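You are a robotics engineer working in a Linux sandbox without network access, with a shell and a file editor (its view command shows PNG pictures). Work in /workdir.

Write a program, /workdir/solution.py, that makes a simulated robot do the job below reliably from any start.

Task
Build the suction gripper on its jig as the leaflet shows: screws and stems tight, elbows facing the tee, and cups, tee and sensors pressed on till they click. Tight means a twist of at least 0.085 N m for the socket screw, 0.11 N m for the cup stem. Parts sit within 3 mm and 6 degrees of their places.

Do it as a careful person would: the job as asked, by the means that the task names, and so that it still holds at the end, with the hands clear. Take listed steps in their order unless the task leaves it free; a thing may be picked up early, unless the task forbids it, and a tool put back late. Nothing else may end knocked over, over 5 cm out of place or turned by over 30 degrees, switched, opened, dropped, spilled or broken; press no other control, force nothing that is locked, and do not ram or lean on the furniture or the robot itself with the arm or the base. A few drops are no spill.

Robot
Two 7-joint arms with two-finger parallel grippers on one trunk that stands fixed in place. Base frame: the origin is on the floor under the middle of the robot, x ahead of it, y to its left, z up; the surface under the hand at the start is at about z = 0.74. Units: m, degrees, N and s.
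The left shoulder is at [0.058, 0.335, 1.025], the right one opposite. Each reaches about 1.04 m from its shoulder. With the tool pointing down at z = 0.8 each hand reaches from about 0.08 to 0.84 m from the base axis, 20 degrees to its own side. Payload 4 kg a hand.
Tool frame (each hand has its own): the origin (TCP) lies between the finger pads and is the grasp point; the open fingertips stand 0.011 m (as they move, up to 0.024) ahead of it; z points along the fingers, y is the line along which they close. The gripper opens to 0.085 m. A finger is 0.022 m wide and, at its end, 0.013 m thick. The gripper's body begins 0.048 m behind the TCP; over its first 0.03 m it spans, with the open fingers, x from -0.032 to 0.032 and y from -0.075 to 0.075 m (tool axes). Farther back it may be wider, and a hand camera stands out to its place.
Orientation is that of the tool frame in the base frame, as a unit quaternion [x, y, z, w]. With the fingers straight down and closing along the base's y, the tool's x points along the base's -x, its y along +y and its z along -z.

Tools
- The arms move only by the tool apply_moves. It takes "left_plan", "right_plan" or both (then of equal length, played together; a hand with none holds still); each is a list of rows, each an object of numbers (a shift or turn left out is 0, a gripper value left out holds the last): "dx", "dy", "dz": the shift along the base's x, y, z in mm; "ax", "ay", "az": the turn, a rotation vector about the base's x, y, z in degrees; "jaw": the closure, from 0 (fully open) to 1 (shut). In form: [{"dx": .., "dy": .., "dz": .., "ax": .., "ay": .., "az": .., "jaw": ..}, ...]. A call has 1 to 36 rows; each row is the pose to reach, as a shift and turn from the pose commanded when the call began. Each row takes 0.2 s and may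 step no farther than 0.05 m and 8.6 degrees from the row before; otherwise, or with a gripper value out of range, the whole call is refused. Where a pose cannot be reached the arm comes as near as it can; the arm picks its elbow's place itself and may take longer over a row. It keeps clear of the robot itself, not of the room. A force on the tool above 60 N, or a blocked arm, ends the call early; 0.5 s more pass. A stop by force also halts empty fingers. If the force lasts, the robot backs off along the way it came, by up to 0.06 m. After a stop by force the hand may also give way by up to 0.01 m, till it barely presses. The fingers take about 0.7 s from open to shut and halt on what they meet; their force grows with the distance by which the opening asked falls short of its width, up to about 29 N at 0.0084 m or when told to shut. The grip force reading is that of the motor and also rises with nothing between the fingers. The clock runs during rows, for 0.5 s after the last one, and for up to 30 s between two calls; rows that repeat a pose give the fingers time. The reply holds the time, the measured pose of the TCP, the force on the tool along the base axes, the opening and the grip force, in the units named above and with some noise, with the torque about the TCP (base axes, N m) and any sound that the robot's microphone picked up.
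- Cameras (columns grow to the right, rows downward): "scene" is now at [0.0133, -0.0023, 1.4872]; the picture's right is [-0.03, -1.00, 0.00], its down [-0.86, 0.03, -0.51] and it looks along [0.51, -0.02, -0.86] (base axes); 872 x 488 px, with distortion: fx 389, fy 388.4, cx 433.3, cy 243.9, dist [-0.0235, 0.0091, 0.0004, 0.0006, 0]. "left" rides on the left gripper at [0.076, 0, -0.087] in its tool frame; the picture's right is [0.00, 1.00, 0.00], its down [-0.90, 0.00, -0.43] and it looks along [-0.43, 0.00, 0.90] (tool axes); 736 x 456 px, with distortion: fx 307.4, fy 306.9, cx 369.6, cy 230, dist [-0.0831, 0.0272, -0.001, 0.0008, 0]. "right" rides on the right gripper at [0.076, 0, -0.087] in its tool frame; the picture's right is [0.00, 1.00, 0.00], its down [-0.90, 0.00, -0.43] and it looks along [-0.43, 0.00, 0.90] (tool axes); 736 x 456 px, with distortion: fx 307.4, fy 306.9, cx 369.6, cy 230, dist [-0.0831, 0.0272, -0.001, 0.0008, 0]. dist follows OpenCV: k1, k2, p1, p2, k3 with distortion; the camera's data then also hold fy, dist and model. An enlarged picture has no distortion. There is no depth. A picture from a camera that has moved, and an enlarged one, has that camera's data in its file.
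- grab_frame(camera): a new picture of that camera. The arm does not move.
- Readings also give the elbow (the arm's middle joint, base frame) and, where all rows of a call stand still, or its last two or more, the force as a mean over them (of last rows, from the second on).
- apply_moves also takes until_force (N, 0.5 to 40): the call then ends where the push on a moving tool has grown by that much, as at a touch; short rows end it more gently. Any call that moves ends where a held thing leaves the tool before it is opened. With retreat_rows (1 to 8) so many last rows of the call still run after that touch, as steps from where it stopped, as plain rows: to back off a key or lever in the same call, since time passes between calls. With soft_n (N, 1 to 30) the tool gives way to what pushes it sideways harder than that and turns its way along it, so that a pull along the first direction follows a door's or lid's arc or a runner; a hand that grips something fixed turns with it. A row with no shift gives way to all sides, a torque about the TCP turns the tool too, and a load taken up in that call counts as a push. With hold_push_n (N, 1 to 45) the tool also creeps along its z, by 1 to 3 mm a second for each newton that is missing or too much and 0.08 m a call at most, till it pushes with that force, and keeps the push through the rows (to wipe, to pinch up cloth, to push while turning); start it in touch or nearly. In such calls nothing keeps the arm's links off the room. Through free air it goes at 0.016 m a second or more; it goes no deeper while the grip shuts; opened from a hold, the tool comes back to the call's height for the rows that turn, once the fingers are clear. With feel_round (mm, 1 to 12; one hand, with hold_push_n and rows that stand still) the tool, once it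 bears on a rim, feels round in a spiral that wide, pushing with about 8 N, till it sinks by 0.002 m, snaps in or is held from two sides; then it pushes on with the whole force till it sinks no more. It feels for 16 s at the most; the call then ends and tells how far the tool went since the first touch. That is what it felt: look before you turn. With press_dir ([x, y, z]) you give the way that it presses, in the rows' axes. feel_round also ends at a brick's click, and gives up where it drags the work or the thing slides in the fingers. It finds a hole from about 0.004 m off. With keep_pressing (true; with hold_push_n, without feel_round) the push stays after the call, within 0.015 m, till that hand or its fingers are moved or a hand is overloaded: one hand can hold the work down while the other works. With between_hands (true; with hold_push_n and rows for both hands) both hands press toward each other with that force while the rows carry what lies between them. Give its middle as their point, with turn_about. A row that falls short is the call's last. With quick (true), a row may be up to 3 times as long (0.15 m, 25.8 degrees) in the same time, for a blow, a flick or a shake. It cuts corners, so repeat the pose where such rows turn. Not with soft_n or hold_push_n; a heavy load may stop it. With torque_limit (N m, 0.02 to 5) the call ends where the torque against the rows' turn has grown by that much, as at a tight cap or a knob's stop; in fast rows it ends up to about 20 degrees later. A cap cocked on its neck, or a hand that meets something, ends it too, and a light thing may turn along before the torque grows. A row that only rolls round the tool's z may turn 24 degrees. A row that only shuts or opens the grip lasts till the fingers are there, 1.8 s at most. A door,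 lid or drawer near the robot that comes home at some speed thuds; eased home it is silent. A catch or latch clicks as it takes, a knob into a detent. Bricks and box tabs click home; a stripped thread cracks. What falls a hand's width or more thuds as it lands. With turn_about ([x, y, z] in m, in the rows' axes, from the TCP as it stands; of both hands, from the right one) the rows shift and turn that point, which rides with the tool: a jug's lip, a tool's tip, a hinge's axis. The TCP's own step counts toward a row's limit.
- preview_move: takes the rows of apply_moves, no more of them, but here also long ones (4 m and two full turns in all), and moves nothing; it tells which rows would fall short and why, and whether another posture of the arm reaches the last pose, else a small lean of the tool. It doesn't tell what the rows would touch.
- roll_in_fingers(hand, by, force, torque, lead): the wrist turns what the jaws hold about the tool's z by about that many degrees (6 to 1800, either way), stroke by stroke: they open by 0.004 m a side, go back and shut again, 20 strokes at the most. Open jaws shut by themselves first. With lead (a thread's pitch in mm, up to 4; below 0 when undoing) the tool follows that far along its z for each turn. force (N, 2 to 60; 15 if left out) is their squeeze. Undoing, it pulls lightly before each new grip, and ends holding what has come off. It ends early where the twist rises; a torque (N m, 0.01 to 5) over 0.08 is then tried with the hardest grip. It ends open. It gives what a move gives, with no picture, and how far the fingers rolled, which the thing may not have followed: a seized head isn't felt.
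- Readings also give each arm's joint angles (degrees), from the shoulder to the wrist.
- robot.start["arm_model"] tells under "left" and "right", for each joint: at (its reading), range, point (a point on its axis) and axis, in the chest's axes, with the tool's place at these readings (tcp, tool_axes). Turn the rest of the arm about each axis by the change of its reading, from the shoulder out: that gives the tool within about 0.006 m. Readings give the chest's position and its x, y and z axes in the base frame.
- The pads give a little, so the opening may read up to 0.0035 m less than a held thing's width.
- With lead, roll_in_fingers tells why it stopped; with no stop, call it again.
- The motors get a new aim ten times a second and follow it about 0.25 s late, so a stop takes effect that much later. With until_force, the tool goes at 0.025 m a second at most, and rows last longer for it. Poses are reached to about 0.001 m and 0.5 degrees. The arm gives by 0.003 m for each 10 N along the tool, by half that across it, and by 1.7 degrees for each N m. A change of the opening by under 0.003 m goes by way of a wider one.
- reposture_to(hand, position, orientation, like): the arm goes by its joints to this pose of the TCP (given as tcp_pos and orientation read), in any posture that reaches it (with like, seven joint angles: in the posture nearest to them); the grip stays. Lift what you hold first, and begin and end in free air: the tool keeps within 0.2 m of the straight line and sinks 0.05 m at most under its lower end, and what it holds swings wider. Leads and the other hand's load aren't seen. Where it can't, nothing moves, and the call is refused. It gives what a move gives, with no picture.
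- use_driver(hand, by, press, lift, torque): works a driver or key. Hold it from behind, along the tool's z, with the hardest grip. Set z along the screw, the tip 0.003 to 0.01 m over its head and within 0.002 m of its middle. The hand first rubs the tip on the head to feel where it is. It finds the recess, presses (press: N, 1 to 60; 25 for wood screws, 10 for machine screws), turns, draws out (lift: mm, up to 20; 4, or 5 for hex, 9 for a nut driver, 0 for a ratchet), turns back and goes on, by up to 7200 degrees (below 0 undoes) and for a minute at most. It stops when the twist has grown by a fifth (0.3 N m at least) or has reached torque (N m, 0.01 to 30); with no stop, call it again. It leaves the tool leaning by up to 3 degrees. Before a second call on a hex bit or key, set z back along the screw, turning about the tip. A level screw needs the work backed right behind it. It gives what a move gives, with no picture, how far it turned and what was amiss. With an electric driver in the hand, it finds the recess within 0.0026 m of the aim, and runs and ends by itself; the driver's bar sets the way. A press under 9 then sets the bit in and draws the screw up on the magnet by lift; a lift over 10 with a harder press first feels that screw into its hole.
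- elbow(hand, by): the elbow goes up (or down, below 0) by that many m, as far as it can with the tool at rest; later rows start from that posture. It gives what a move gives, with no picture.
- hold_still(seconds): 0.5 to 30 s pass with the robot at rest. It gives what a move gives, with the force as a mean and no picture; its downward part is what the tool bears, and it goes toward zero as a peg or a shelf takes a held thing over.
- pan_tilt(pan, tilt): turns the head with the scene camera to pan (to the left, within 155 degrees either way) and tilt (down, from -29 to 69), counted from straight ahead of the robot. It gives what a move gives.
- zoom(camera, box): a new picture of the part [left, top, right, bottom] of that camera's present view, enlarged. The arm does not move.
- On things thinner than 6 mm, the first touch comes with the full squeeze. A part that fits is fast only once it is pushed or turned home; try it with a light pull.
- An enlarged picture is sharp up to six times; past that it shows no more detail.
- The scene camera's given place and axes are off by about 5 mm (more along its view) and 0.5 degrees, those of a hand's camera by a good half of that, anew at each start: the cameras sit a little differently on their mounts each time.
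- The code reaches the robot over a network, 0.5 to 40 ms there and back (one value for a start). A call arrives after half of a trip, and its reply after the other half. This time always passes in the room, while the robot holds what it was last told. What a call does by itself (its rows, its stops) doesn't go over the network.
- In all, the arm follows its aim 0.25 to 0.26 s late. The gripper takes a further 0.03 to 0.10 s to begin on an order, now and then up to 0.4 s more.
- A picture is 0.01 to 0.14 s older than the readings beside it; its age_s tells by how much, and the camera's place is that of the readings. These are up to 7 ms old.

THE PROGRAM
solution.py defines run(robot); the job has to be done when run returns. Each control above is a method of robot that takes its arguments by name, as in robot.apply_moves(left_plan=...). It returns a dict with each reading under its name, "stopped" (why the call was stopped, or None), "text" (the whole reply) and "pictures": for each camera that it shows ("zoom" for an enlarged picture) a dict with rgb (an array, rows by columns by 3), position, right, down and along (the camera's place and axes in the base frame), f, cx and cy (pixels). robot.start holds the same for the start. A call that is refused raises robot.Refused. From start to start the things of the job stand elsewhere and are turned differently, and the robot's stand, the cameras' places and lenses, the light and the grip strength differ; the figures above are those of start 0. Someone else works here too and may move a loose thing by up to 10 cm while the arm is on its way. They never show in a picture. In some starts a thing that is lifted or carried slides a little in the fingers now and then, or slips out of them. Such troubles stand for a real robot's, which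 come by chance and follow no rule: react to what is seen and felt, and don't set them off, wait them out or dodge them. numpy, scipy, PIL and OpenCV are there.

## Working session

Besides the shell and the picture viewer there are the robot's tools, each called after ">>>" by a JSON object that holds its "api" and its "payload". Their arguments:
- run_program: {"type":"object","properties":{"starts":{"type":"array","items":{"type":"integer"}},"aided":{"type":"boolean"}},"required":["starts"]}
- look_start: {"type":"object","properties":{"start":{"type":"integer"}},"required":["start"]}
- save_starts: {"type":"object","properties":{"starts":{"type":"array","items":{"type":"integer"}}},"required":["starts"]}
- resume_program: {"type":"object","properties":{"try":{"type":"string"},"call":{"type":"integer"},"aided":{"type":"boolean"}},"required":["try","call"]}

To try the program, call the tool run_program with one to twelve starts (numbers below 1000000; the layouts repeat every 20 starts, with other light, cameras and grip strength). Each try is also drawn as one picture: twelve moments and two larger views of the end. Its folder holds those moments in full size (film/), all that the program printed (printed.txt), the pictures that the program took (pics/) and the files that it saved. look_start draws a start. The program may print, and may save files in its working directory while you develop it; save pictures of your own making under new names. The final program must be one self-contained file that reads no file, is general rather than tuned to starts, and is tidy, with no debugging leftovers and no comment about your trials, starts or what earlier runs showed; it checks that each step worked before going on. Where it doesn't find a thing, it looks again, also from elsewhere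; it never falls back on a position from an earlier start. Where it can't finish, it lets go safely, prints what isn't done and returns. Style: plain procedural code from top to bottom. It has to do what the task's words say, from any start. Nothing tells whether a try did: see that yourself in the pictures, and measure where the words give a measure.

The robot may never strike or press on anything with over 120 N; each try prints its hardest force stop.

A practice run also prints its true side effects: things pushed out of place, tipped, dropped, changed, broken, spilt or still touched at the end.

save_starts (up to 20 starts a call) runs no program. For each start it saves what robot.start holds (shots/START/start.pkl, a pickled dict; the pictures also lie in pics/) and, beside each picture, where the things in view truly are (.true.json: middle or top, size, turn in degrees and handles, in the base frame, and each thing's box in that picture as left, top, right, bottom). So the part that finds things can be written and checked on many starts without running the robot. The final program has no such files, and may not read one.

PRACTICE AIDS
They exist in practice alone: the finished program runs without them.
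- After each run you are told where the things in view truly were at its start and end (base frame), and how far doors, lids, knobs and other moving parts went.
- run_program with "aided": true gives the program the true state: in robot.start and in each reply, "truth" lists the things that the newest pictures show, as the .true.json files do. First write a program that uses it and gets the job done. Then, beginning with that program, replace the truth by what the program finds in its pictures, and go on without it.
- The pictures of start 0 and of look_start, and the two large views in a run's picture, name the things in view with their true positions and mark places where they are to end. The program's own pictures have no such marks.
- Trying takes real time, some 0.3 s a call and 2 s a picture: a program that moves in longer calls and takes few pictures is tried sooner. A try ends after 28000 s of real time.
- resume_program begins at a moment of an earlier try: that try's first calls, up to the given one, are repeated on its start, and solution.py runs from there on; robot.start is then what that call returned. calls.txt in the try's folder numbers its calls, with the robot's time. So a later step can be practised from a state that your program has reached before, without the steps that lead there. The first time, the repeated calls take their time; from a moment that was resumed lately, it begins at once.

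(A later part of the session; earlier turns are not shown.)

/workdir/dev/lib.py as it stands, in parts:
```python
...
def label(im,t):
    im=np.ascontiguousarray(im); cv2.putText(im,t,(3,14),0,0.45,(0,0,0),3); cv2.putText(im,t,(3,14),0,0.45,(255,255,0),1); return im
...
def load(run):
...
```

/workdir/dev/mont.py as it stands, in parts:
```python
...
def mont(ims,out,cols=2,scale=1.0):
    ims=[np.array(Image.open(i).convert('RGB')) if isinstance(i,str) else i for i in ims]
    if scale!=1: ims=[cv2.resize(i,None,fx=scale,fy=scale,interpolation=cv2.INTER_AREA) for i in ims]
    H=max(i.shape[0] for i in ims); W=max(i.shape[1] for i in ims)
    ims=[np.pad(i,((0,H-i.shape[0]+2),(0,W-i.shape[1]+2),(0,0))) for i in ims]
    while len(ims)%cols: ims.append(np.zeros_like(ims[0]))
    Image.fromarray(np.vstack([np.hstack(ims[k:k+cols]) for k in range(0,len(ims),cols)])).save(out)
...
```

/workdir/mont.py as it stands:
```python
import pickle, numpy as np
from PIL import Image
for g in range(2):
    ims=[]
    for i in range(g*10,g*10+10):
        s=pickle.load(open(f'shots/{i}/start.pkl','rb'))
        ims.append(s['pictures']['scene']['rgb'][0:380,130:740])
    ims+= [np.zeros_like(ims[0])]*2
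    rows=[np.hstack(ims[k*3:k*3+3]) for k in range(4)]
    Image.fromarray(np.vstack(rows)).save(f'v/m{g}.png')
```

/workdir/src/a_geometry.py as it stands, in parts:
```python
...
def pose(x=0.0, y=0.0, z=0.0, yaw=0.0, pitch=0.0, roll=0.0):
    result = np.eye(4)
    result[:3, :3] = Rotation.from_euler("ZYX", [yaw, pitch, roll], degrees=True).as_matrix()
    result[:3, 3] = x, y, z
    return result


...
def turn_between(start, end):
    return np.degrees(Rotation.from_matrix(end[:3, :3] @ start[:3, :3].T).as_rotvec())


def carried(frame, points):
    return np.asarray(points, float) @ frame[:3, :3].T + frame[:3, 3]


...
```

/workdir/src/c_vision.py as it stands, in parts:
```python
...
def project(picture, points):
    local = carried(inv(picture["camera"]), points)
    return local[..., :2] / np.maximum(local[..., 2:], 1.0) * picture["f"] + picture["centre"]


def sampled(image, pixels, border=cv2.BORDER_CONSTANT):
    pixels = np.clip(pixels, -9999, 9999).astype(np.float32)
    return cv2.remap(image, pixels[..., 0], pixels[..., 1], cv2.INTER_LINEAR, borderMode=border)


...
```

```bash
cd /workdir && tail -n 32 solution.py; cat dev/an5.py; cat dev/mont.py; ls runs | head -50; ls runs/017_start1; cat runs/017_start1/calls.txt; ls shots | head -30; ls shots/0 shots/0/pics
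```

```text
    holder = camera_pose(data) @ inv(NOMINAL_MOUNT)
    holder = nudged(holder, (tool(camera)[:3, 3] - holder[:3, 3]) / 2, turn_between(holder, tool(camera)) / 2)
    return dict(picture, tool=holder, camera=holder @ MOUNTS[camera])


# ---- dev hooks
import pickle,sys,time
LOG=[]; TAG=['']
_photo=photo; _act=act
def act(control,**kw):
    r=_act(control,**kw)
    if 'truth' in r: STATE['truth']=r['truth']
    return r
def photo(camera,point=None,span=None):
    p=_photo(camera,point,span)
    q={k:v for k,v in p.items() if k!='rgb'}; q['png']=cv2.imencode('.png',p['rgb'],[cv2.IMWRITE_PNG_COMPRESSION,1])[1]
    q.update(tag=TAG[0] or sys._getframe(1).f_code.co_name,point=point,truth=STATE.get('truth'),reading={k:v for k,v in STATE['reading'].items() if k not in('pictures','truth','text')},mount=MOUNTS[camera].copy())
    with open('pics.pkl','ab') as f: pickle.dump(q,f)
    LOG.append(0); p['n']=len(LOG)-1
    return p
def desc(T): return '(%.1f %.1f %.1f) yaw %.1f lean %.1f'%(*T[:3,3],heading(T[:3,0]),lean(T))
def run(robot):
    STATE['robot']=robot; act('hold_still',seconds=0.5)
    MOUNTS.update(left=NOMINAL_MOUNT,right=NOMINAL_MOUNT,scene=np.eye(4))
    for h in HANDS:
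        swing(h,parked(h))
    for h in HANDS:
        TAG[0]='finger'
        for s in (-1,1): photo(h,carried(tool(h),(4,s*46,-8)),42)
    TAG[0]='scene'; photo('scene'); photo('scene',(450,0,740),620)
    for y in (-200,200): photo('scene',(470,y,740),400)
    print(STATE['reading']['clock'],reading('left','joint angles'))
import pickle,sys; sys.path.insert(0,'dev')
from fit import *; from mont import mont
np.set_printoptions(suppress=True,precision=2,linewidth=170)
L=pickle.load(open('runs/006_start0/log.pkl','rb'))
def fingers(w,d,dz=0):
    t1,t2,zb,zt,t0=d; out=[]
    for s in(-1,1):
        out+=[line((11,s*(w/2+t1),-25+dz),(11,s*(w/2+t1),4+dz),20),line((11,s*(w/2+t2),-25+dz),(11,s*(w/2+t2),4+dz),20),
              line((11,s*(w/2+2),zb+dz),(11,s*(w/2+7),zb+dz),10),line((-11,s*(w/2+t0),-20+dz),(-11,s*(w/2+t0),2+dz),15),
              line((-5,s*(w/2+t0),zt+dz),(5,s*(w/2+t0),zt+dz),10)]
    return np.vstack(out)
def inv(M,e):
    R=Rot.from_rotvec(np.radians(e[3:6])).inv().as_matrix(); c=np.array([76,0,-87.])
    return np.c_[((M[:,:3]-c-e[:3])@R.T+c)/1000,M[:,3:]@R.T]
d0=[1.2,7.5,-26.5,11,0]
ims=[]
for b in (0,7):
    pics=[toolpic(L[b+i][3]) for i in (0,1,2)]
    w=L[b][2][L[b][1]+'_opening']*1000
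    G=grid(8,8,8,0.8); sc=score(pics[0],inv(fingers(w,d0),np.zeros(6)),-G,2.5); e=np.r_[G[sc.argmax()],0,0,0]; print(e,sc.max())
    x,m,q=fit(pics,lambda x,i:inv(fingers(w,d0),x),e,reaches=(8,6,4),prior=np.array([0,0,0,3,3,3])); print(x,m,q)
    x,m,q=fit(pics,lambda x,i:inv(fingers(w,np.r_[x[6:9],11,0]),x),np.r_[x,d0[:3]],reaches=(6,4,3,2),prior=np.array([0,0,0,3,3,3,0,0,0])); print(x,m,q)
    ims.append(draw(pics[1],inv(fingers(w,np.r_[x[6:9],11,0]),x)))
    d=np.r_[x[6:9],11,0]; e=x[:6]
    for i,dz in ((3,10),(4,13),(5,13)):
        p=toolpic(L[b+i][3]); w2=L[b+i][2][L[b][1]+'_opening']*1000
        y,m,q=fit([p],lambda y,i:inv(fingers(y[0],d,y[1])+[0,y[2],0,0,0,0],e),[w2,dz,0],reaches=(8,6,4,3)); print('  ',w2,y,m,q)
    ims.append(draw(p,inv(fingers(y[0],d,y[1]),e)))
mont(ims[:2],'v/a.png')
import sys, numpy as np, cv2
from PIL import Image
def mont(ims,out,cols=2,scale=1.0):
    ims=[np.array(Image.open(i).convert('RGB')) if isinstance(i,str) else i for i in ims]
    if scale!=1: ims=[cv2.resize(i,None,fx=scale,fy=scale,interpolation=cv2.INTER_AREA) for i in ims]
    H=max(i.shape[0] for i in ims); W=max(i.shape[1] for i in ims)
    ims=[np.pad(i,((0,H-i.shape[0]+2),(0,W-i.shape[1]+2),(0,0))) for i in ims]
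    while len(ims)%cols: ims.append(np.zeros_like(ims[0]))
    Image.fromarray(np.vstack([np.hstack(ims[k:k+cols]) for k in range(0,len(ims),cols)])).save(out)
if __name__=='__main__':
    mont(sys.argv[4:],sys.argv[1],int(sys.argv[2]),float(sys.argv[3]))
001_start0
003_start0
004_start0
005_start0
006_start0
007_start0
008_start0
009_start0
010_start0
011_start0
012_start1
012_start2
012_start3
012_start4
012_start5
012_start6
012_start7
012_start8
013_start0
014_start0
015_start0
016_start0
017_start0
017_start1
017_start10
017_start11
017_start2
017_start3
017_start4
017_start5
017_start6
017_start7
017_start8
017_start9
calls.txt
film
film.png
pics
pics.pkl
printed.txt
solution.py
1 1.1 s hold_still
2 6.2 s reposture_to
3 21.7 s reposture_to
4 21.7 s zoom
5 21.8 s zoom
6 21.9 s zoom
7 21.9 s zoom
8 22.0 s zoom
9 22.1 s zoom
10 22.1 s zoom
11 22.2 s zoom
0
1
10
11
12
13
14
15
16
17
18
19
2
3
4
5
6
7
8
9
shots/0:
pics
start.pkl

shots/0/pics:
000_left.json
000_left.png
000_left.true.json
000_right.json
000_right.png
000_right.true.json
000_scene.json
000_scene.png
000_scene.true.json
```

```bash
cd /workdir && cat > /tmp/a.py <<'E'
exec(open('/workdir/dev/lib.py').read())
ims=[]
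for s in (0,1,2,3):
    P=load('/workdir/runs/017_start%d'%s)
    if s==0:
        for p in P: print(p['tag'],p['rgb'].shape,p['f'],p['centre'],p['source'])
        print(P[5]['truth'])
    ims.append(P[5]['rgb'])
cv2.imwrite('v/a.png',np.vstack([np.hstack(ims[:2]),np.hstack(ims[2:])])[...,::-1])
E
python3 /tmp/a.py
```

```text
finger (454, 736, 3) 1027.4 [842.9 -92.6] left
finger (454, 736, 3) 1031.4 [-106.9  -93. ] left
finger (454, 736, 3) 1027.4 [842.9 -92.6] right
finger (454, 736, 3) 1031.4 [-106.9  -93. ] right
scene (487, 872, 3) 382.0 [434.5 243.9] scene
scene (487, 872, 3) 671.5 [449.9 237.9] scene
scene (487, 872, 3) 1061.0 [213.9 262.5] scene
scene (487, 872, 3) 1049.4 [700.9 248.6] scene
[{'name': 'head block', 'centre': [0.432, -0.237, 0.76], 'size': [0.052, 0.044, 0.04], 'yaw': -149.0, 'tilt': 0, 'foot_top_z': [0.74, 0.78]}, {'name': 'cross bar', 'centre': [0.561, 0.036, 0.76], 'size': [0.2, 0.044, 0.008], 'yaw': -108.0, 'tilt': 0, 'foot_top_z': [0.756, 0.764]}, {'name': 'dowel pin', 'centre': [0.408, 0.215, 0.757], 'size': [0.008, 0.008, 0.024], 'yaw': -93.0, 'tilt': 0, 'foot_top_z': [0.745, 0.769]}, {'name': 'banjo elbow', 'centre': [0.314, 0.04, 0.746], 'size': [0.032, 0.018, 0.013], 'yaw': 118.0, 'tilt': 0, 'foot_top_z': [0.74, 0.753]}, {'name': 'brass spacer', 'centre': [0.313, -0.008, 0.745], 'size': [0.016, 0.016, 0.01], 'yaw': -120.0, 'tilt': 0, 'foot_top_z': [0.74, 0.75]}, {'name': 'dowel pin', 'centre': [0.463, 0.211, 0.757], 'size': [0.008, 0.008, 0.024], 'yaw': -93.0, 'tilt': 0, 'foot_top_z': [0.745, 0.769]}, {'name': 'banjo elbow', 'centre': [0.601, -0.137, 0.746], 'size': [0.032, 0.018, 0.013], 'yaw': -100.0, 'tilt': 0, 'foot_top_z': [0.74, 0.753]}, {'name': 'brass spacer', 'centre': [0.642, 0.105, 0.745], 'size': [0.016, 0.016, 0.01], 'yaw':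 146.0, 'tilt': 0, 'foot_top_z': [0.74, 0.75]}, {'name': 'socket screw', 'centre': [0.414, 0.322, 0.755], 'size': [0.01, 0.01, 0.02], 'yaw': -93.0, 'tilt': 0, 'foot_top_z': [0.745, 0.765]}, {'name': 'socket screw', 'centre': [0.411, 0.269, 0.755], 'size': [0.01, 0.01, 0.02], 'yaw': -93.0, 'tilt': 0, 'foot_top_z': [0.745, 0.765]}, {'name': 'cup stem', 'centre': [0.469, 0.319, 0.772], 'size': [0.017, 0.02, 0.05], 'yaw': -93.0, 'tilt': 0, 'foot_top_z': [0.747, 0.797]}, {'name': 'cup stem', 'centre': [0.466, 0.265, 0.772], 'size': [0.017, 0.02, 0.05], 'yaw': -93.0, 'tilt': 0, 'foot_top_z': [0.747, 0.797]}, {'name': 'suction cup', 'centre': [0.538, -0.176, 0.749], 'size': [0.022, 0.021, 0.018], 'yaw': -25.0, 'tilt': 0, 'foot_top_z': [0.74, 0.758]}, {'name': 'suction cup', 'centre': [0.344, -0.277, 0.749], 'size': [0.022, 0.021, 0.018], 'yaw': 108.0, 'tilt': 0, 'foot_top_z': [0.74, 0.758]}, {'name': 'plate sensor', 'centre': [0.524, 0.316, 0.773], 'size': [0.012, 0.012, 0.053], 'yaw': -93.0, 'tilt': 0, 'foot_top_z': [0.747, 0.8]}, {'name': 'plate sensor', 'centre': [0.521, 0.262, 0.773], 'size': [0.012, 0.012, 0.053], 'yaw': -93.0, 'tilt': 0, 'foot_top_z': [0.747, 0.8]}]
```

View /workdir/v/a.png

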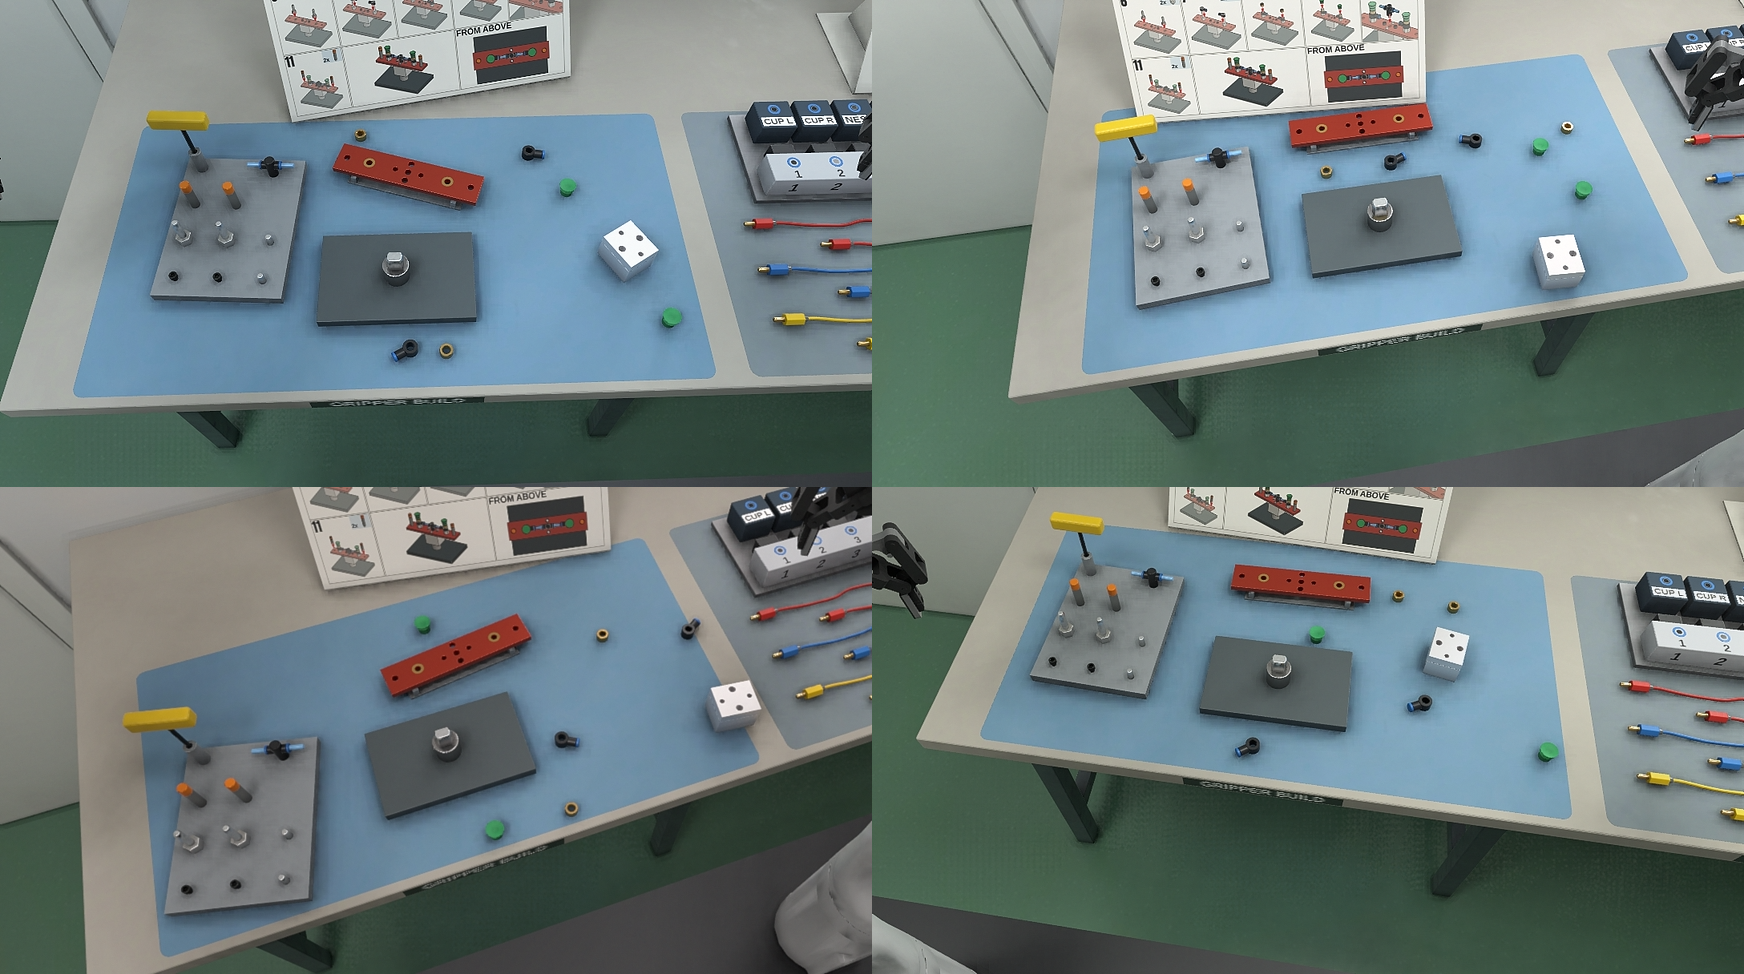

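View /workdir/runs/017_start1/film.png

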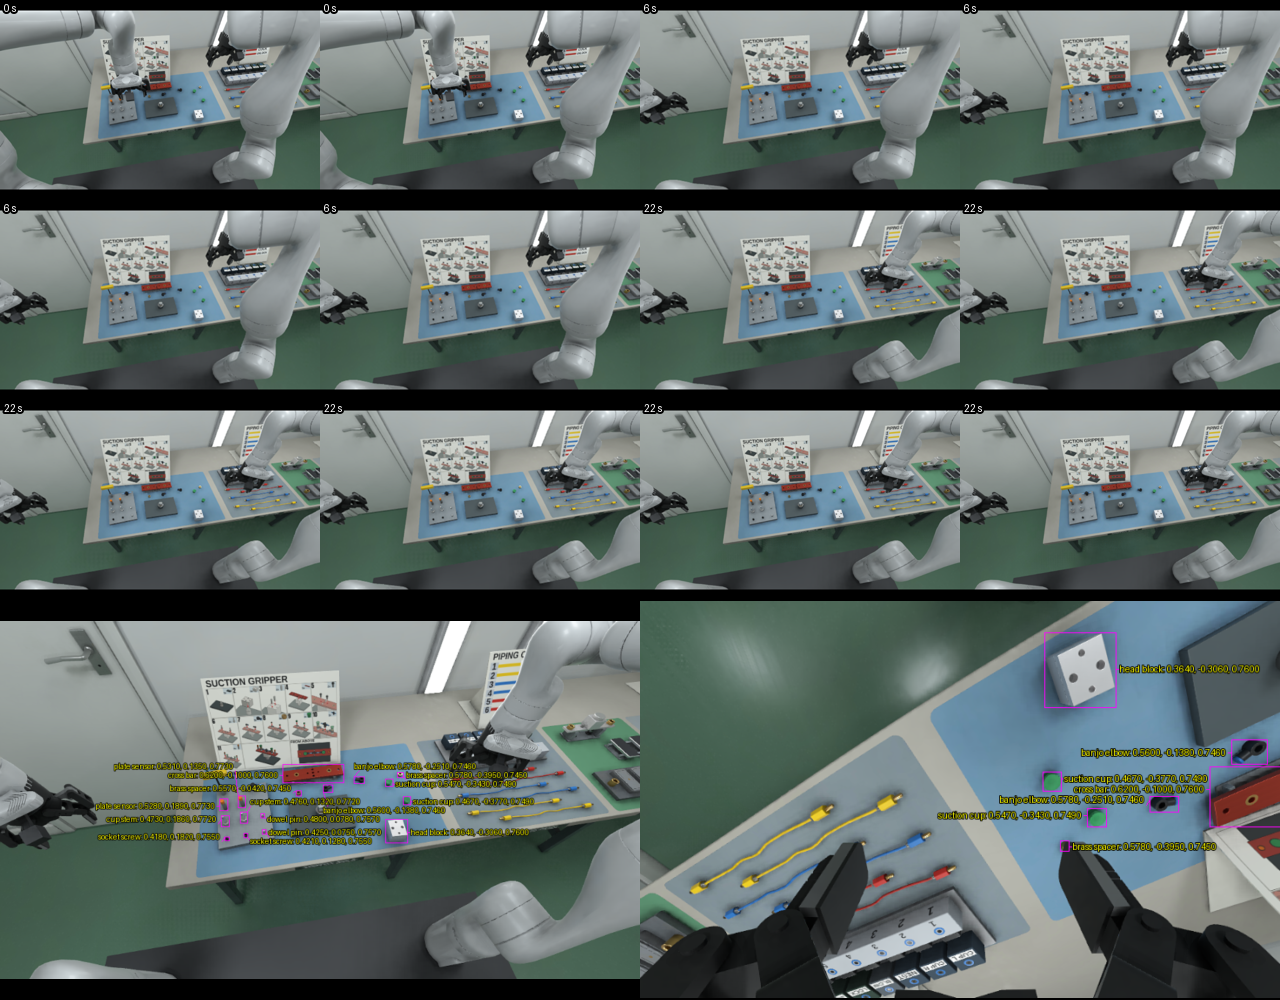

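```bash
cd /workdir && ls v runs/001_start0/pics | head -80; cat > /tmp/a.py <<'E'
exec(open('/workdir/dev/lib.py').read())
for s in range(20):
    st=pickle.load(open('shots/%d/start.pkl'%s,'rb'))
    t=json.load(open('shots/%d/pics/000_scene.true.json'%s))
    t=t if isinstance(t,list) else t.get('things',t)
    print(s,sorted({x['foot_top_z'][0] for x in t}),np.round(st['chest position'],3),st['head pan, tilt'],np.round(st['left_tcp_pos'],2),np.round(st['right_tcp_pos'],2),np.round(st['left_joint angles']).astype(int),np.round(st['right_joint angles']).astype(int))
P=load('/workdir/runs/017_start0')
print(P[0]['tool'][:3,3],P[1]['tool'][:3,3],P[2]['tool'][:3,3],P[3]['tool'][:3,3],turn_between(P[0]['tool'],P[1]['tool']))
print(P[4]['camera'],P[5]['camera']-P[4]['camera'])
E
python3 /tmp/a.py
```

```text
runs/001_start0/pics:
000_left.json
000_left.png
000_right.json
000_right.png
000_scene.json
000_scene.png
001_zoom.json
001_zoom.png
002_zoom.json
002_zoom.png
003_zoom.json
003_zoom.png
004_zoom.json
004_zoom.png
005_zoom.json
005_zoom.png
006_zoom.json
006_zoom.png
007_zoom.json
007_zoom.png

v:
a.png
b.png
c.png
m0.png
m1.png
0 [0.74, 0.745, 0.747, 0.756] [0.   0.   1.02] [-1.9, 59.2] [0.54 0.26 0.99] [ 0.51 -0.18  0.98] [-19  34 -46  81  24  76 152] [ -8  33 -44  83  23  73 142]
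1 [0.74, 0.745, 0.747, 0.756] [ 0.   -0.    1.02] [-9.3, 55.8] [0.38 0.03 1.02] [ 0.46 -0.37  1.06] [ 25  21 -26  88   9  73 128] [  47   25   79   90  -25   85 -147]
2 [0.74, 0.745, 0.747, 0.756] [-0.   -0.    1.02] [-19.3, 65.3] [0.52 0.15 1.  ] [ 0.48 -0.26  1.  ] [  4  30 -28  79  14  74 147] [-26  27 -53  92  23  73 148]
3 [0.74, 0.745, 0.747, 0.756] [-0.   -0.    1.02] [8.9, 56.4] [0.42 0.19 1.08] [ 0.49 -0.24  1.07] [-25  20 -65  87  19  85 139] [-28  30 -67  80  28  87 143]
4 [0.74, 0.745, 0.747, 0.756] [0.   0.   1.02] [8.9, 61.5] [0.51 0.18 0.98] [ 0.47 -0.27  1.09] [ -8  33 -45  83  24  74 142] [-37  34 -81  81  34  92 139]
5 [0.74, 0.745, 0.747, 0.756] [-0.   -0.    1.02] [-0.7, 56.9] [0.49 0.23 1.05] [ 0.44 -0.13  1.05] [-13  23 -39  82  15  80 154] [  1  21 -38  85  13  79 141]
6 [0.74, 0.745, 0.747, 0.756] [-0.   -0.    1.02] [-5.5, 57.5] [0.49 0.24 1.03] [ 0.49 -0.23  0.99] [ -6  21 -26  86  10  75 159] [-24  33 -60  89  29  74 140]
7 [0.74, 0.745, 0.747, 0.756] [-0.    0.    1.02] [-2.3, 56.7] [0.45 0.08 1.04] [ 0.49 -0.24  1.04] [ 20  23 -19  80   8  78 141] [-28  30 -63  84  27  82 144]
8 [0.74, 0.745, 0.747, 0.756] [0.   0.   1.02] [-3.9, 61.5] [0.44 0.12 1.05] [ 0.45 -0.3   1.05] [  7  21 -32  83  11  79 141] [-46  36 -87  90  36  88 138]
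9 [0.74, 0.745, 0.747, 0.756] [-0.    0.    1.02] [1.4, 58.3] [0.43 0.17 1.09] [ 0.5  -0.34  0.99] [-12  19 -51  83  15  85 142] [  39   29   62   93  -26   74 -152]
10 [0.74, 0.745, 0.747, 0.756] [ 0.   -0.    1.02] [12.8, 62.6] [0.48 0.26 1.08] [ 0.52 -0.15  0.99] [-28  25 -58  80  21  86 150] [  0  32 -36  79  19  75 144]
11 [0.74, 0.745, 0.747, 0.756] [-0.    0.    1.02] [-9.8, 61.0] [0.51 0.19 1.03] [ 0.43 -0.17  1.09] [-12  31 -50  78  23  82 143] [-15  19 -53  84  15  85 142]
12 [0.74, 0.745, 0.747, 0.756] [0.   0.   1.02] [20.3, 63.6] [0.48 0.25 1.02] [ 0.44 -0.12  1.05] [ -7  20 -25  88   9  74 161] [  4  21 -36  84  12  79 140]
13 [0.74, 0.745, 0.747, 0.756] [0.   0.   1.02] [4.3, 68.8] [0.45 0.1  1.05] [ 0.47 -0.27  1.01] [ 11  23 -30  81  11  79 139] [-38  40 -82  93  40  83 133]
14 [0.74, 0.745, 0.747, 0.756] [-0.   -0.    1.03] [0.8, 57.0] [0.45 0.1  1.09] [ 0.47 -0.27  1.09] [ 15  20 -23  75   8  86 143] [-37  30 -75  81  29  90 144]
15 [0.74, 0.745, 0.747, 0.756] [ 0.   -0.    1.02] [-3.2, 60.1] [0.5  0.2  1.01] [ 0.5  -0.21  1.06] [-15  32 -52  84  25  77 142] [-18  30 -56  78  24  85 144]
16 [0.74, 0.745, 0.747, 0.756] [ 0.   -0.    1.02] [-10.0, 53.5] [0.44 0.12 1.06] [ 0.54 -0.32  0.98] [  1  23 -42  81  15  82 137] [-31  36 -56  84  31  76 152]
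17 [0.74, 0.745, 0.747, 0.756] [-0.    0.    1.02] [8.9, 61.6] [0.45 0.09 1.04] [ 0.48 -0.26  1.08] [ 18  23 -22  80   8  79 141] [-33  31 -73  81  29  89 143]
18 [0.74, 0.745, 0.747, 0.756] [0.   0.   1.02] [14.5, 68.2] [0.48 0.26 1.04] [ 0.52 -0.16  1.  ] [-16  20 -36  87  12  77 159] [ -1  32 -36  80  19  75 144]
19 [0.74, 0.745, 0.747, 0.756] [-0.   -0.    1.03] [0.5, 63.0] [0.52 0.16 0.98] [ 0.51 -0.2   0.99] [ -8  36 -49  81  27  75 138] [-15  32 -49  86  24  73 143]
[370.43 450.07 979.78] [370.43 450.07 979.78] [ 369.2  -450.07  979.75] [ 369.2  -450.06  979.75] [0. 0. 0.]
[[  -0.03   -0.86    0.51   13.3 ]
 [  -1.      0.03   -0.02   -2.3 ]
 [   0.     -0.51   -0.86 1487.2 ]
 [   0.      0.      0.      1.  ]] [[0. 0. 0. 0.]
 [0. 0. 0. 0.]
 [0. 0. 0. 0.]
 [0. 0. 0. 0.]]
```

```bash
cd /workdir && python3 dev/mont.py v/a.png 3 0.62 runs/001_start0/pics/00[1-6]_zoom.png
```

```text
(no output)
```

View /workdir/v/a.png

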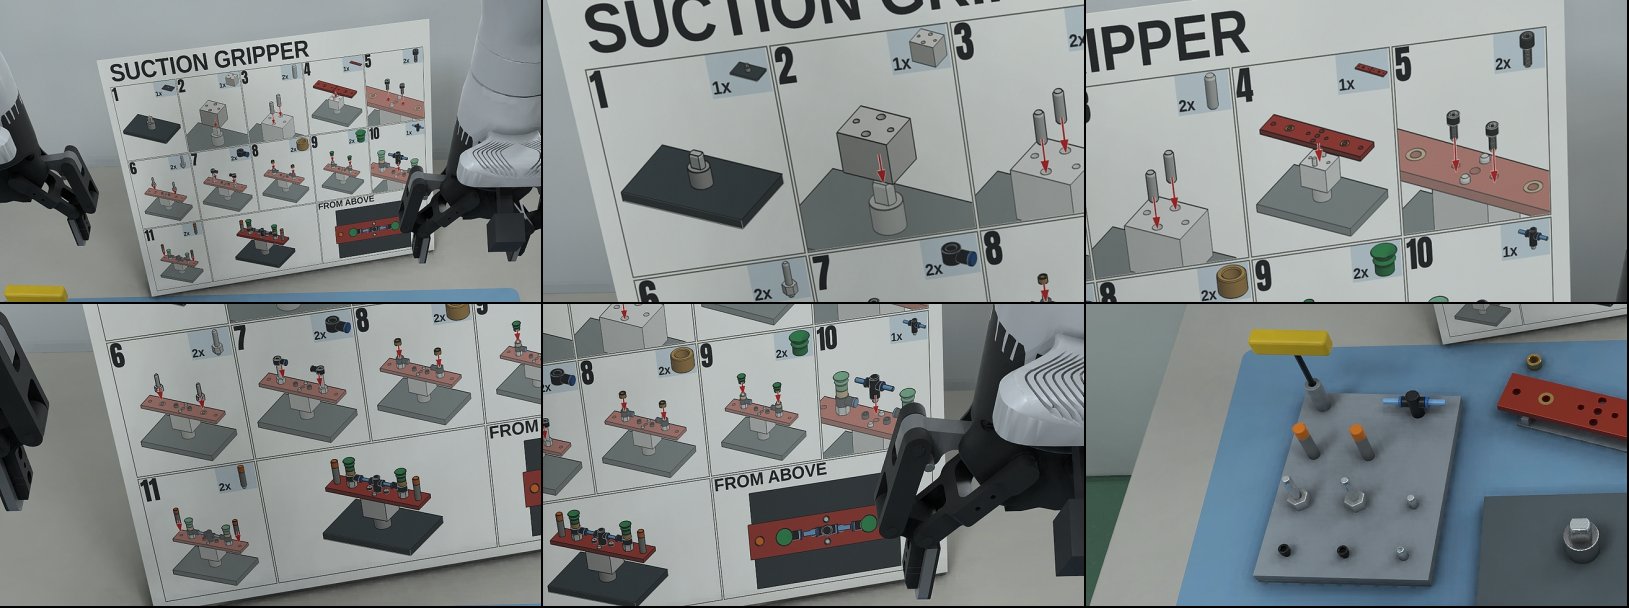

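```bash
cd /workdir && cat > /tmp/a.py <<'E'
exec(open('/workdir/dev/lib.py').read())
def rect(p,z=740,x0=130,x1=900,y0=-700,y1=620,s=2.0):
    X,Y=np.meshgrid(np.arange(x1,x0,-s),np.arange(y1,y0,-s),indexing='ij')
    px=project(p,np.dstack([X,Y,np.full_like(X,z)]))
    im=sampled(p['rgb'],px).copy()
    for x in range(200,900,100): im[int((x1-x)/s),::4]=(255,255,0)
    for y in range(-600,601,100): im[::4,int((y1-y)/s)]=(255,255,0)
    return im
ims=[label(rect(load('/workdir/runs/017_start%d'%s)[4]),str(s)) for s in (0,1,2,3,4,5,7,10,11)]
mont(ims,'v/a.png',3)
E
python3 /tmp/a.py
```

```text
(no output)
```

View /workdir/v/a.png

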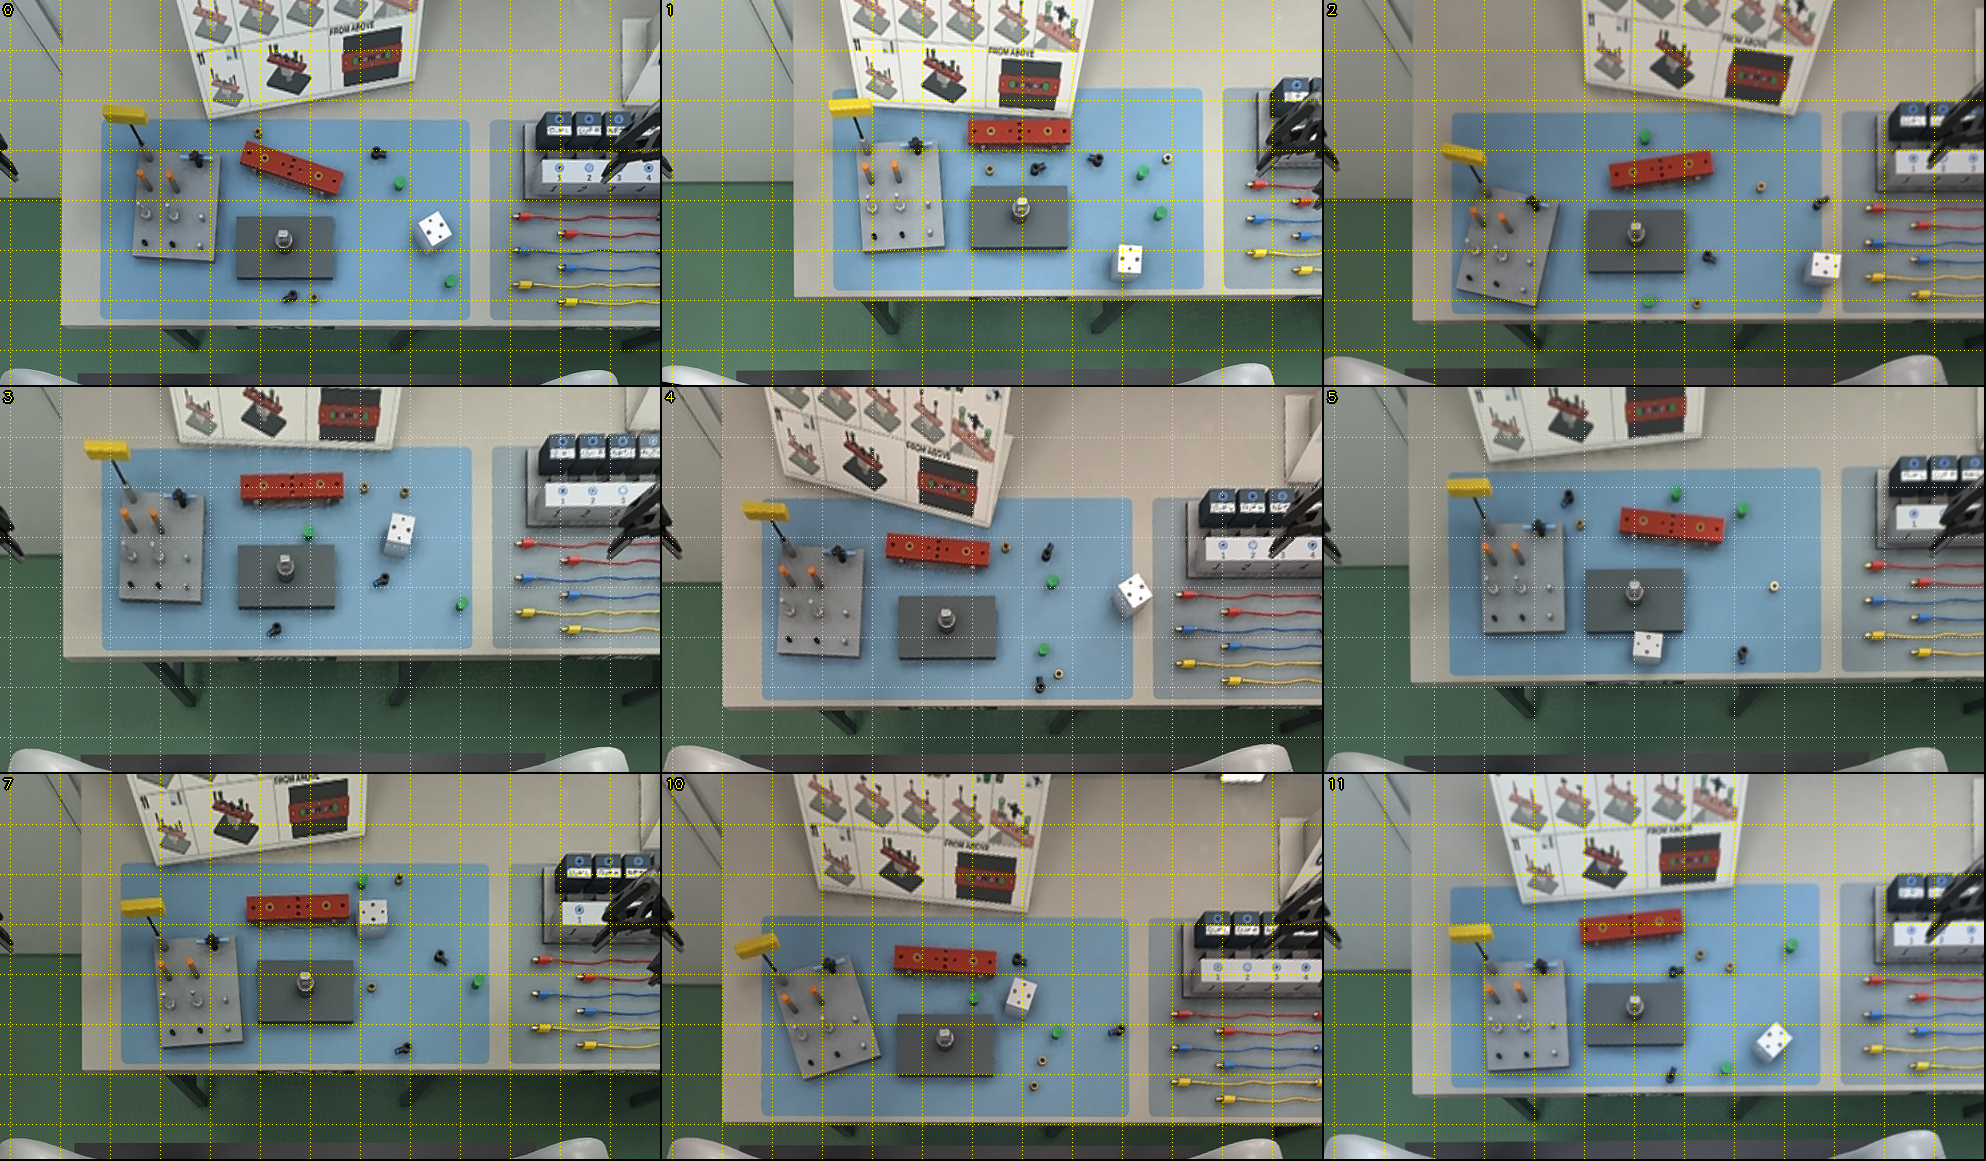

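```bash
cd /workdir && cat > /tmp/a.py <<'E'
exec(open('/workdir/dev/lib.py').read())
ims=[]
for s in (4,1):
    p=load('/workdir/runs/017_start%d'%s)[4]
    x0=200 if s==4 else 200
    ims.append(cv2.resize(p['rgb'][0:300,x0:x0+330],None,fx=3,fy=3,interpolation=cv2.INTER_CUBIC))
mont(ims,'v/a.png',2)
E
python3 /tmp/a.py
```

```text
(no output)
```

View /workdir/v/a.png

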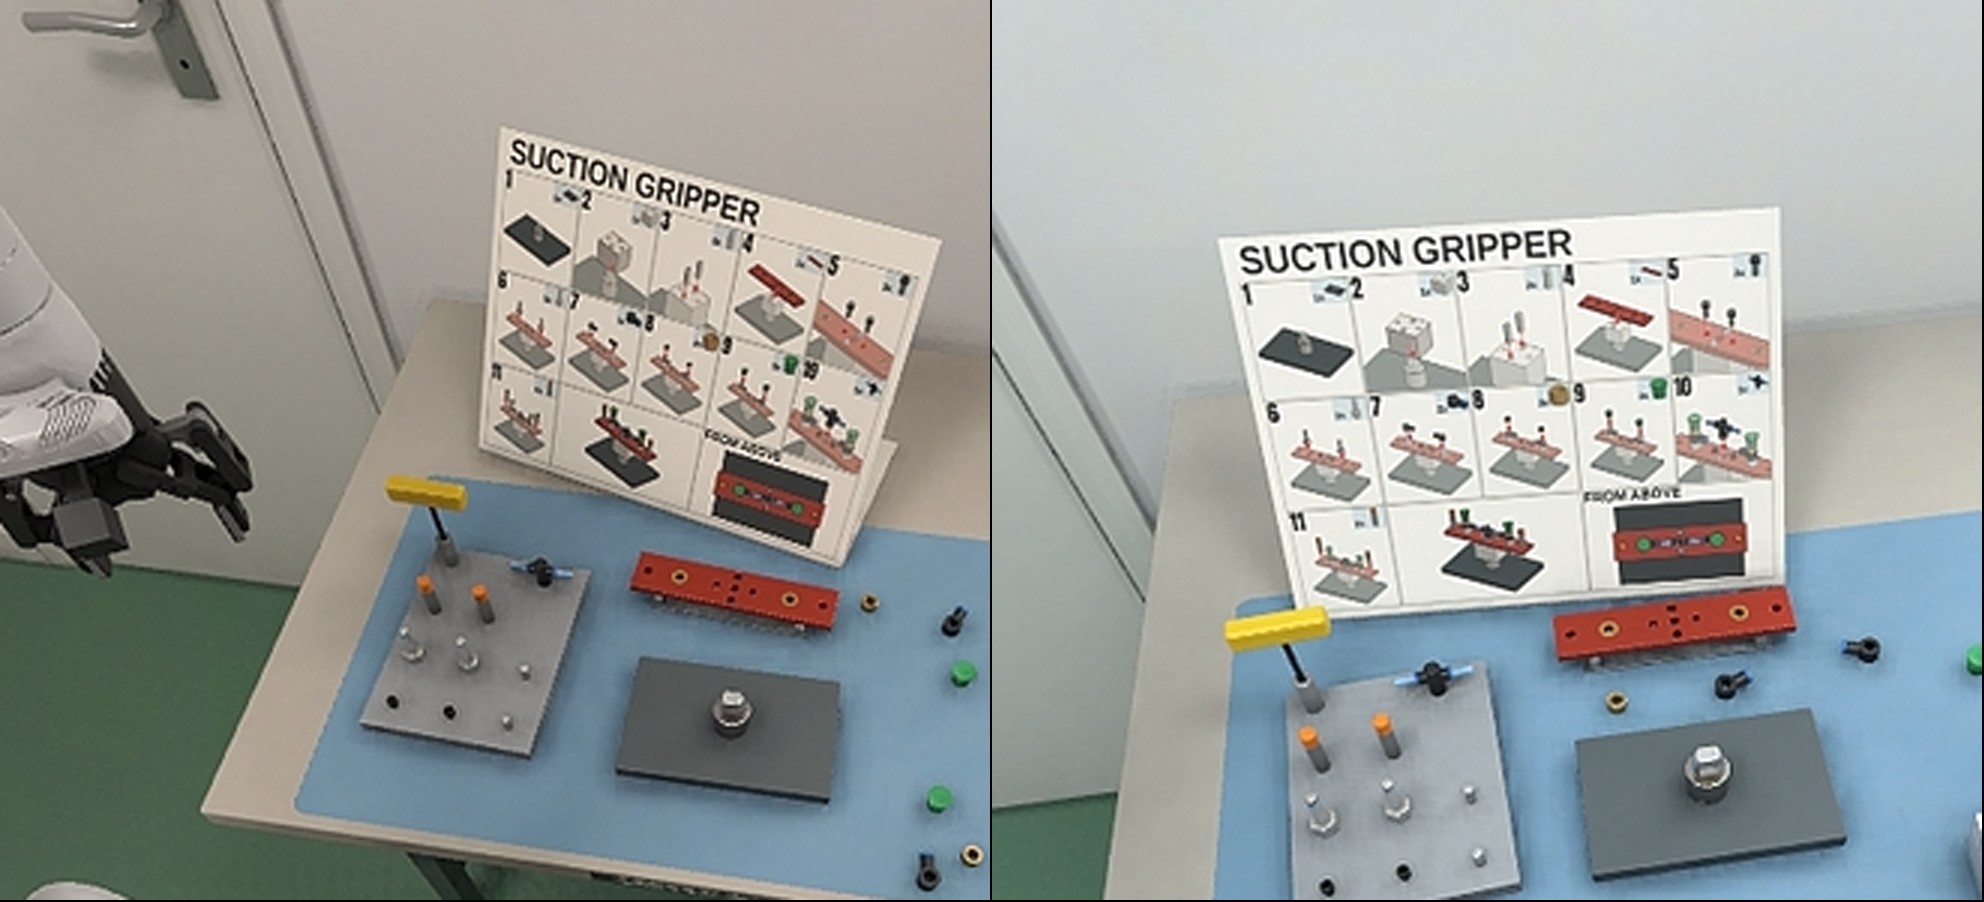

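```bash
cd /workdir && cat > /tmp/a.py <<'E'
exec(open('/workdir/dev/lib.py').read())
from scipy.optimize import least_squares
for s,c in ((4,[(479,447),(838,564),(940,240),(502,127)]),(1,[(1301-992,620),(1786-992,583),(1779-992,208),(1218-992,238)])):
    p=load('/workdir/runs/017_start%d'%s)[4]
    px=(np.array(c)+0.5)/3-0.5+(200,0)
    def f(x):
        T=pose(x[0],x[1],744,x[2],x[3]); w,h=x[4:]
        return (project(p,carried(T,[(0,w/2,0),(0,-w/2,0),(0,-w/2,h),(0,w/2,h)]))-px).ravel()
    r=least_squares(f,[650,50,0,20,400,300]); print(r.x,r.fun)
E
python3 /tmp/a.py
```

```text
[670.85 170.57 -14.4   30.7  419.35 299.19] [-0.02 -0.37  0.41  0.49 -0.39 -0.29  0.07  0.18]
[674.55  13.15  -3.56  29.82 419.81 300.19] [-0.13 -0.07 -0.24  0.1   0.19 -0.31  0.12  0.28]
```

```bash
cd /workdir && cat > /tmp/a.py <<'E'
exec(open('/workdir/dev/lib.py').read())
ims=[]
for s,x in ((4,[670.85,170.57,-14.4]),(1,[674.55,13.15,-3.56])):
    p=load('/workdir/runs/017_start%d'%s)[4]
    T=pose(x[0],x[1],744,x[2],30)
    Z,Y=np.meshgrid(np.arange(310,-10,-0.5),np.arange(220,-220,-0.5),indexing='ij')
    im=sampled(p['rgb'],project(p,carried(T,np.dstack([0*Y,Y,Z])))).copy()
    for z in range(0,301,50): im[int((310-z)*2),::6]=(255,0,255)
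    for y in range(-200,201,50): im[::6,int((220-y)*2)]=(255,0,255)
    ims.append(im)
mont(ims,'v/a.png',2,0.8)
ims=[]
for s in range(12):
    P=load('/workdir/runs/017_start%d'%s)
    row_=[]
    for n in ('cross bar','suction cup','brass spacer','banjo elbow','plate sensor','socket screw','cup stem','dowel pin','head block'):
        for t in [t for t in P[4]['truth'] if t['name']==n][:2 if n in('brass spacer','banjo elbow') else 1]:
            c=np.array(t['centre'])*1000; p=P[6 if c[1]<0 else 7]; u=project(p,c)
            row_.append(cv2.getRectSubPix(p['rgb'],(72,72),tuple(u)))
    ims.append(np.hstack(row_))
mont(ims,'v/b.png',2,1.0)
E
python3 /tmp/a.py
```

```text
(no output)
```

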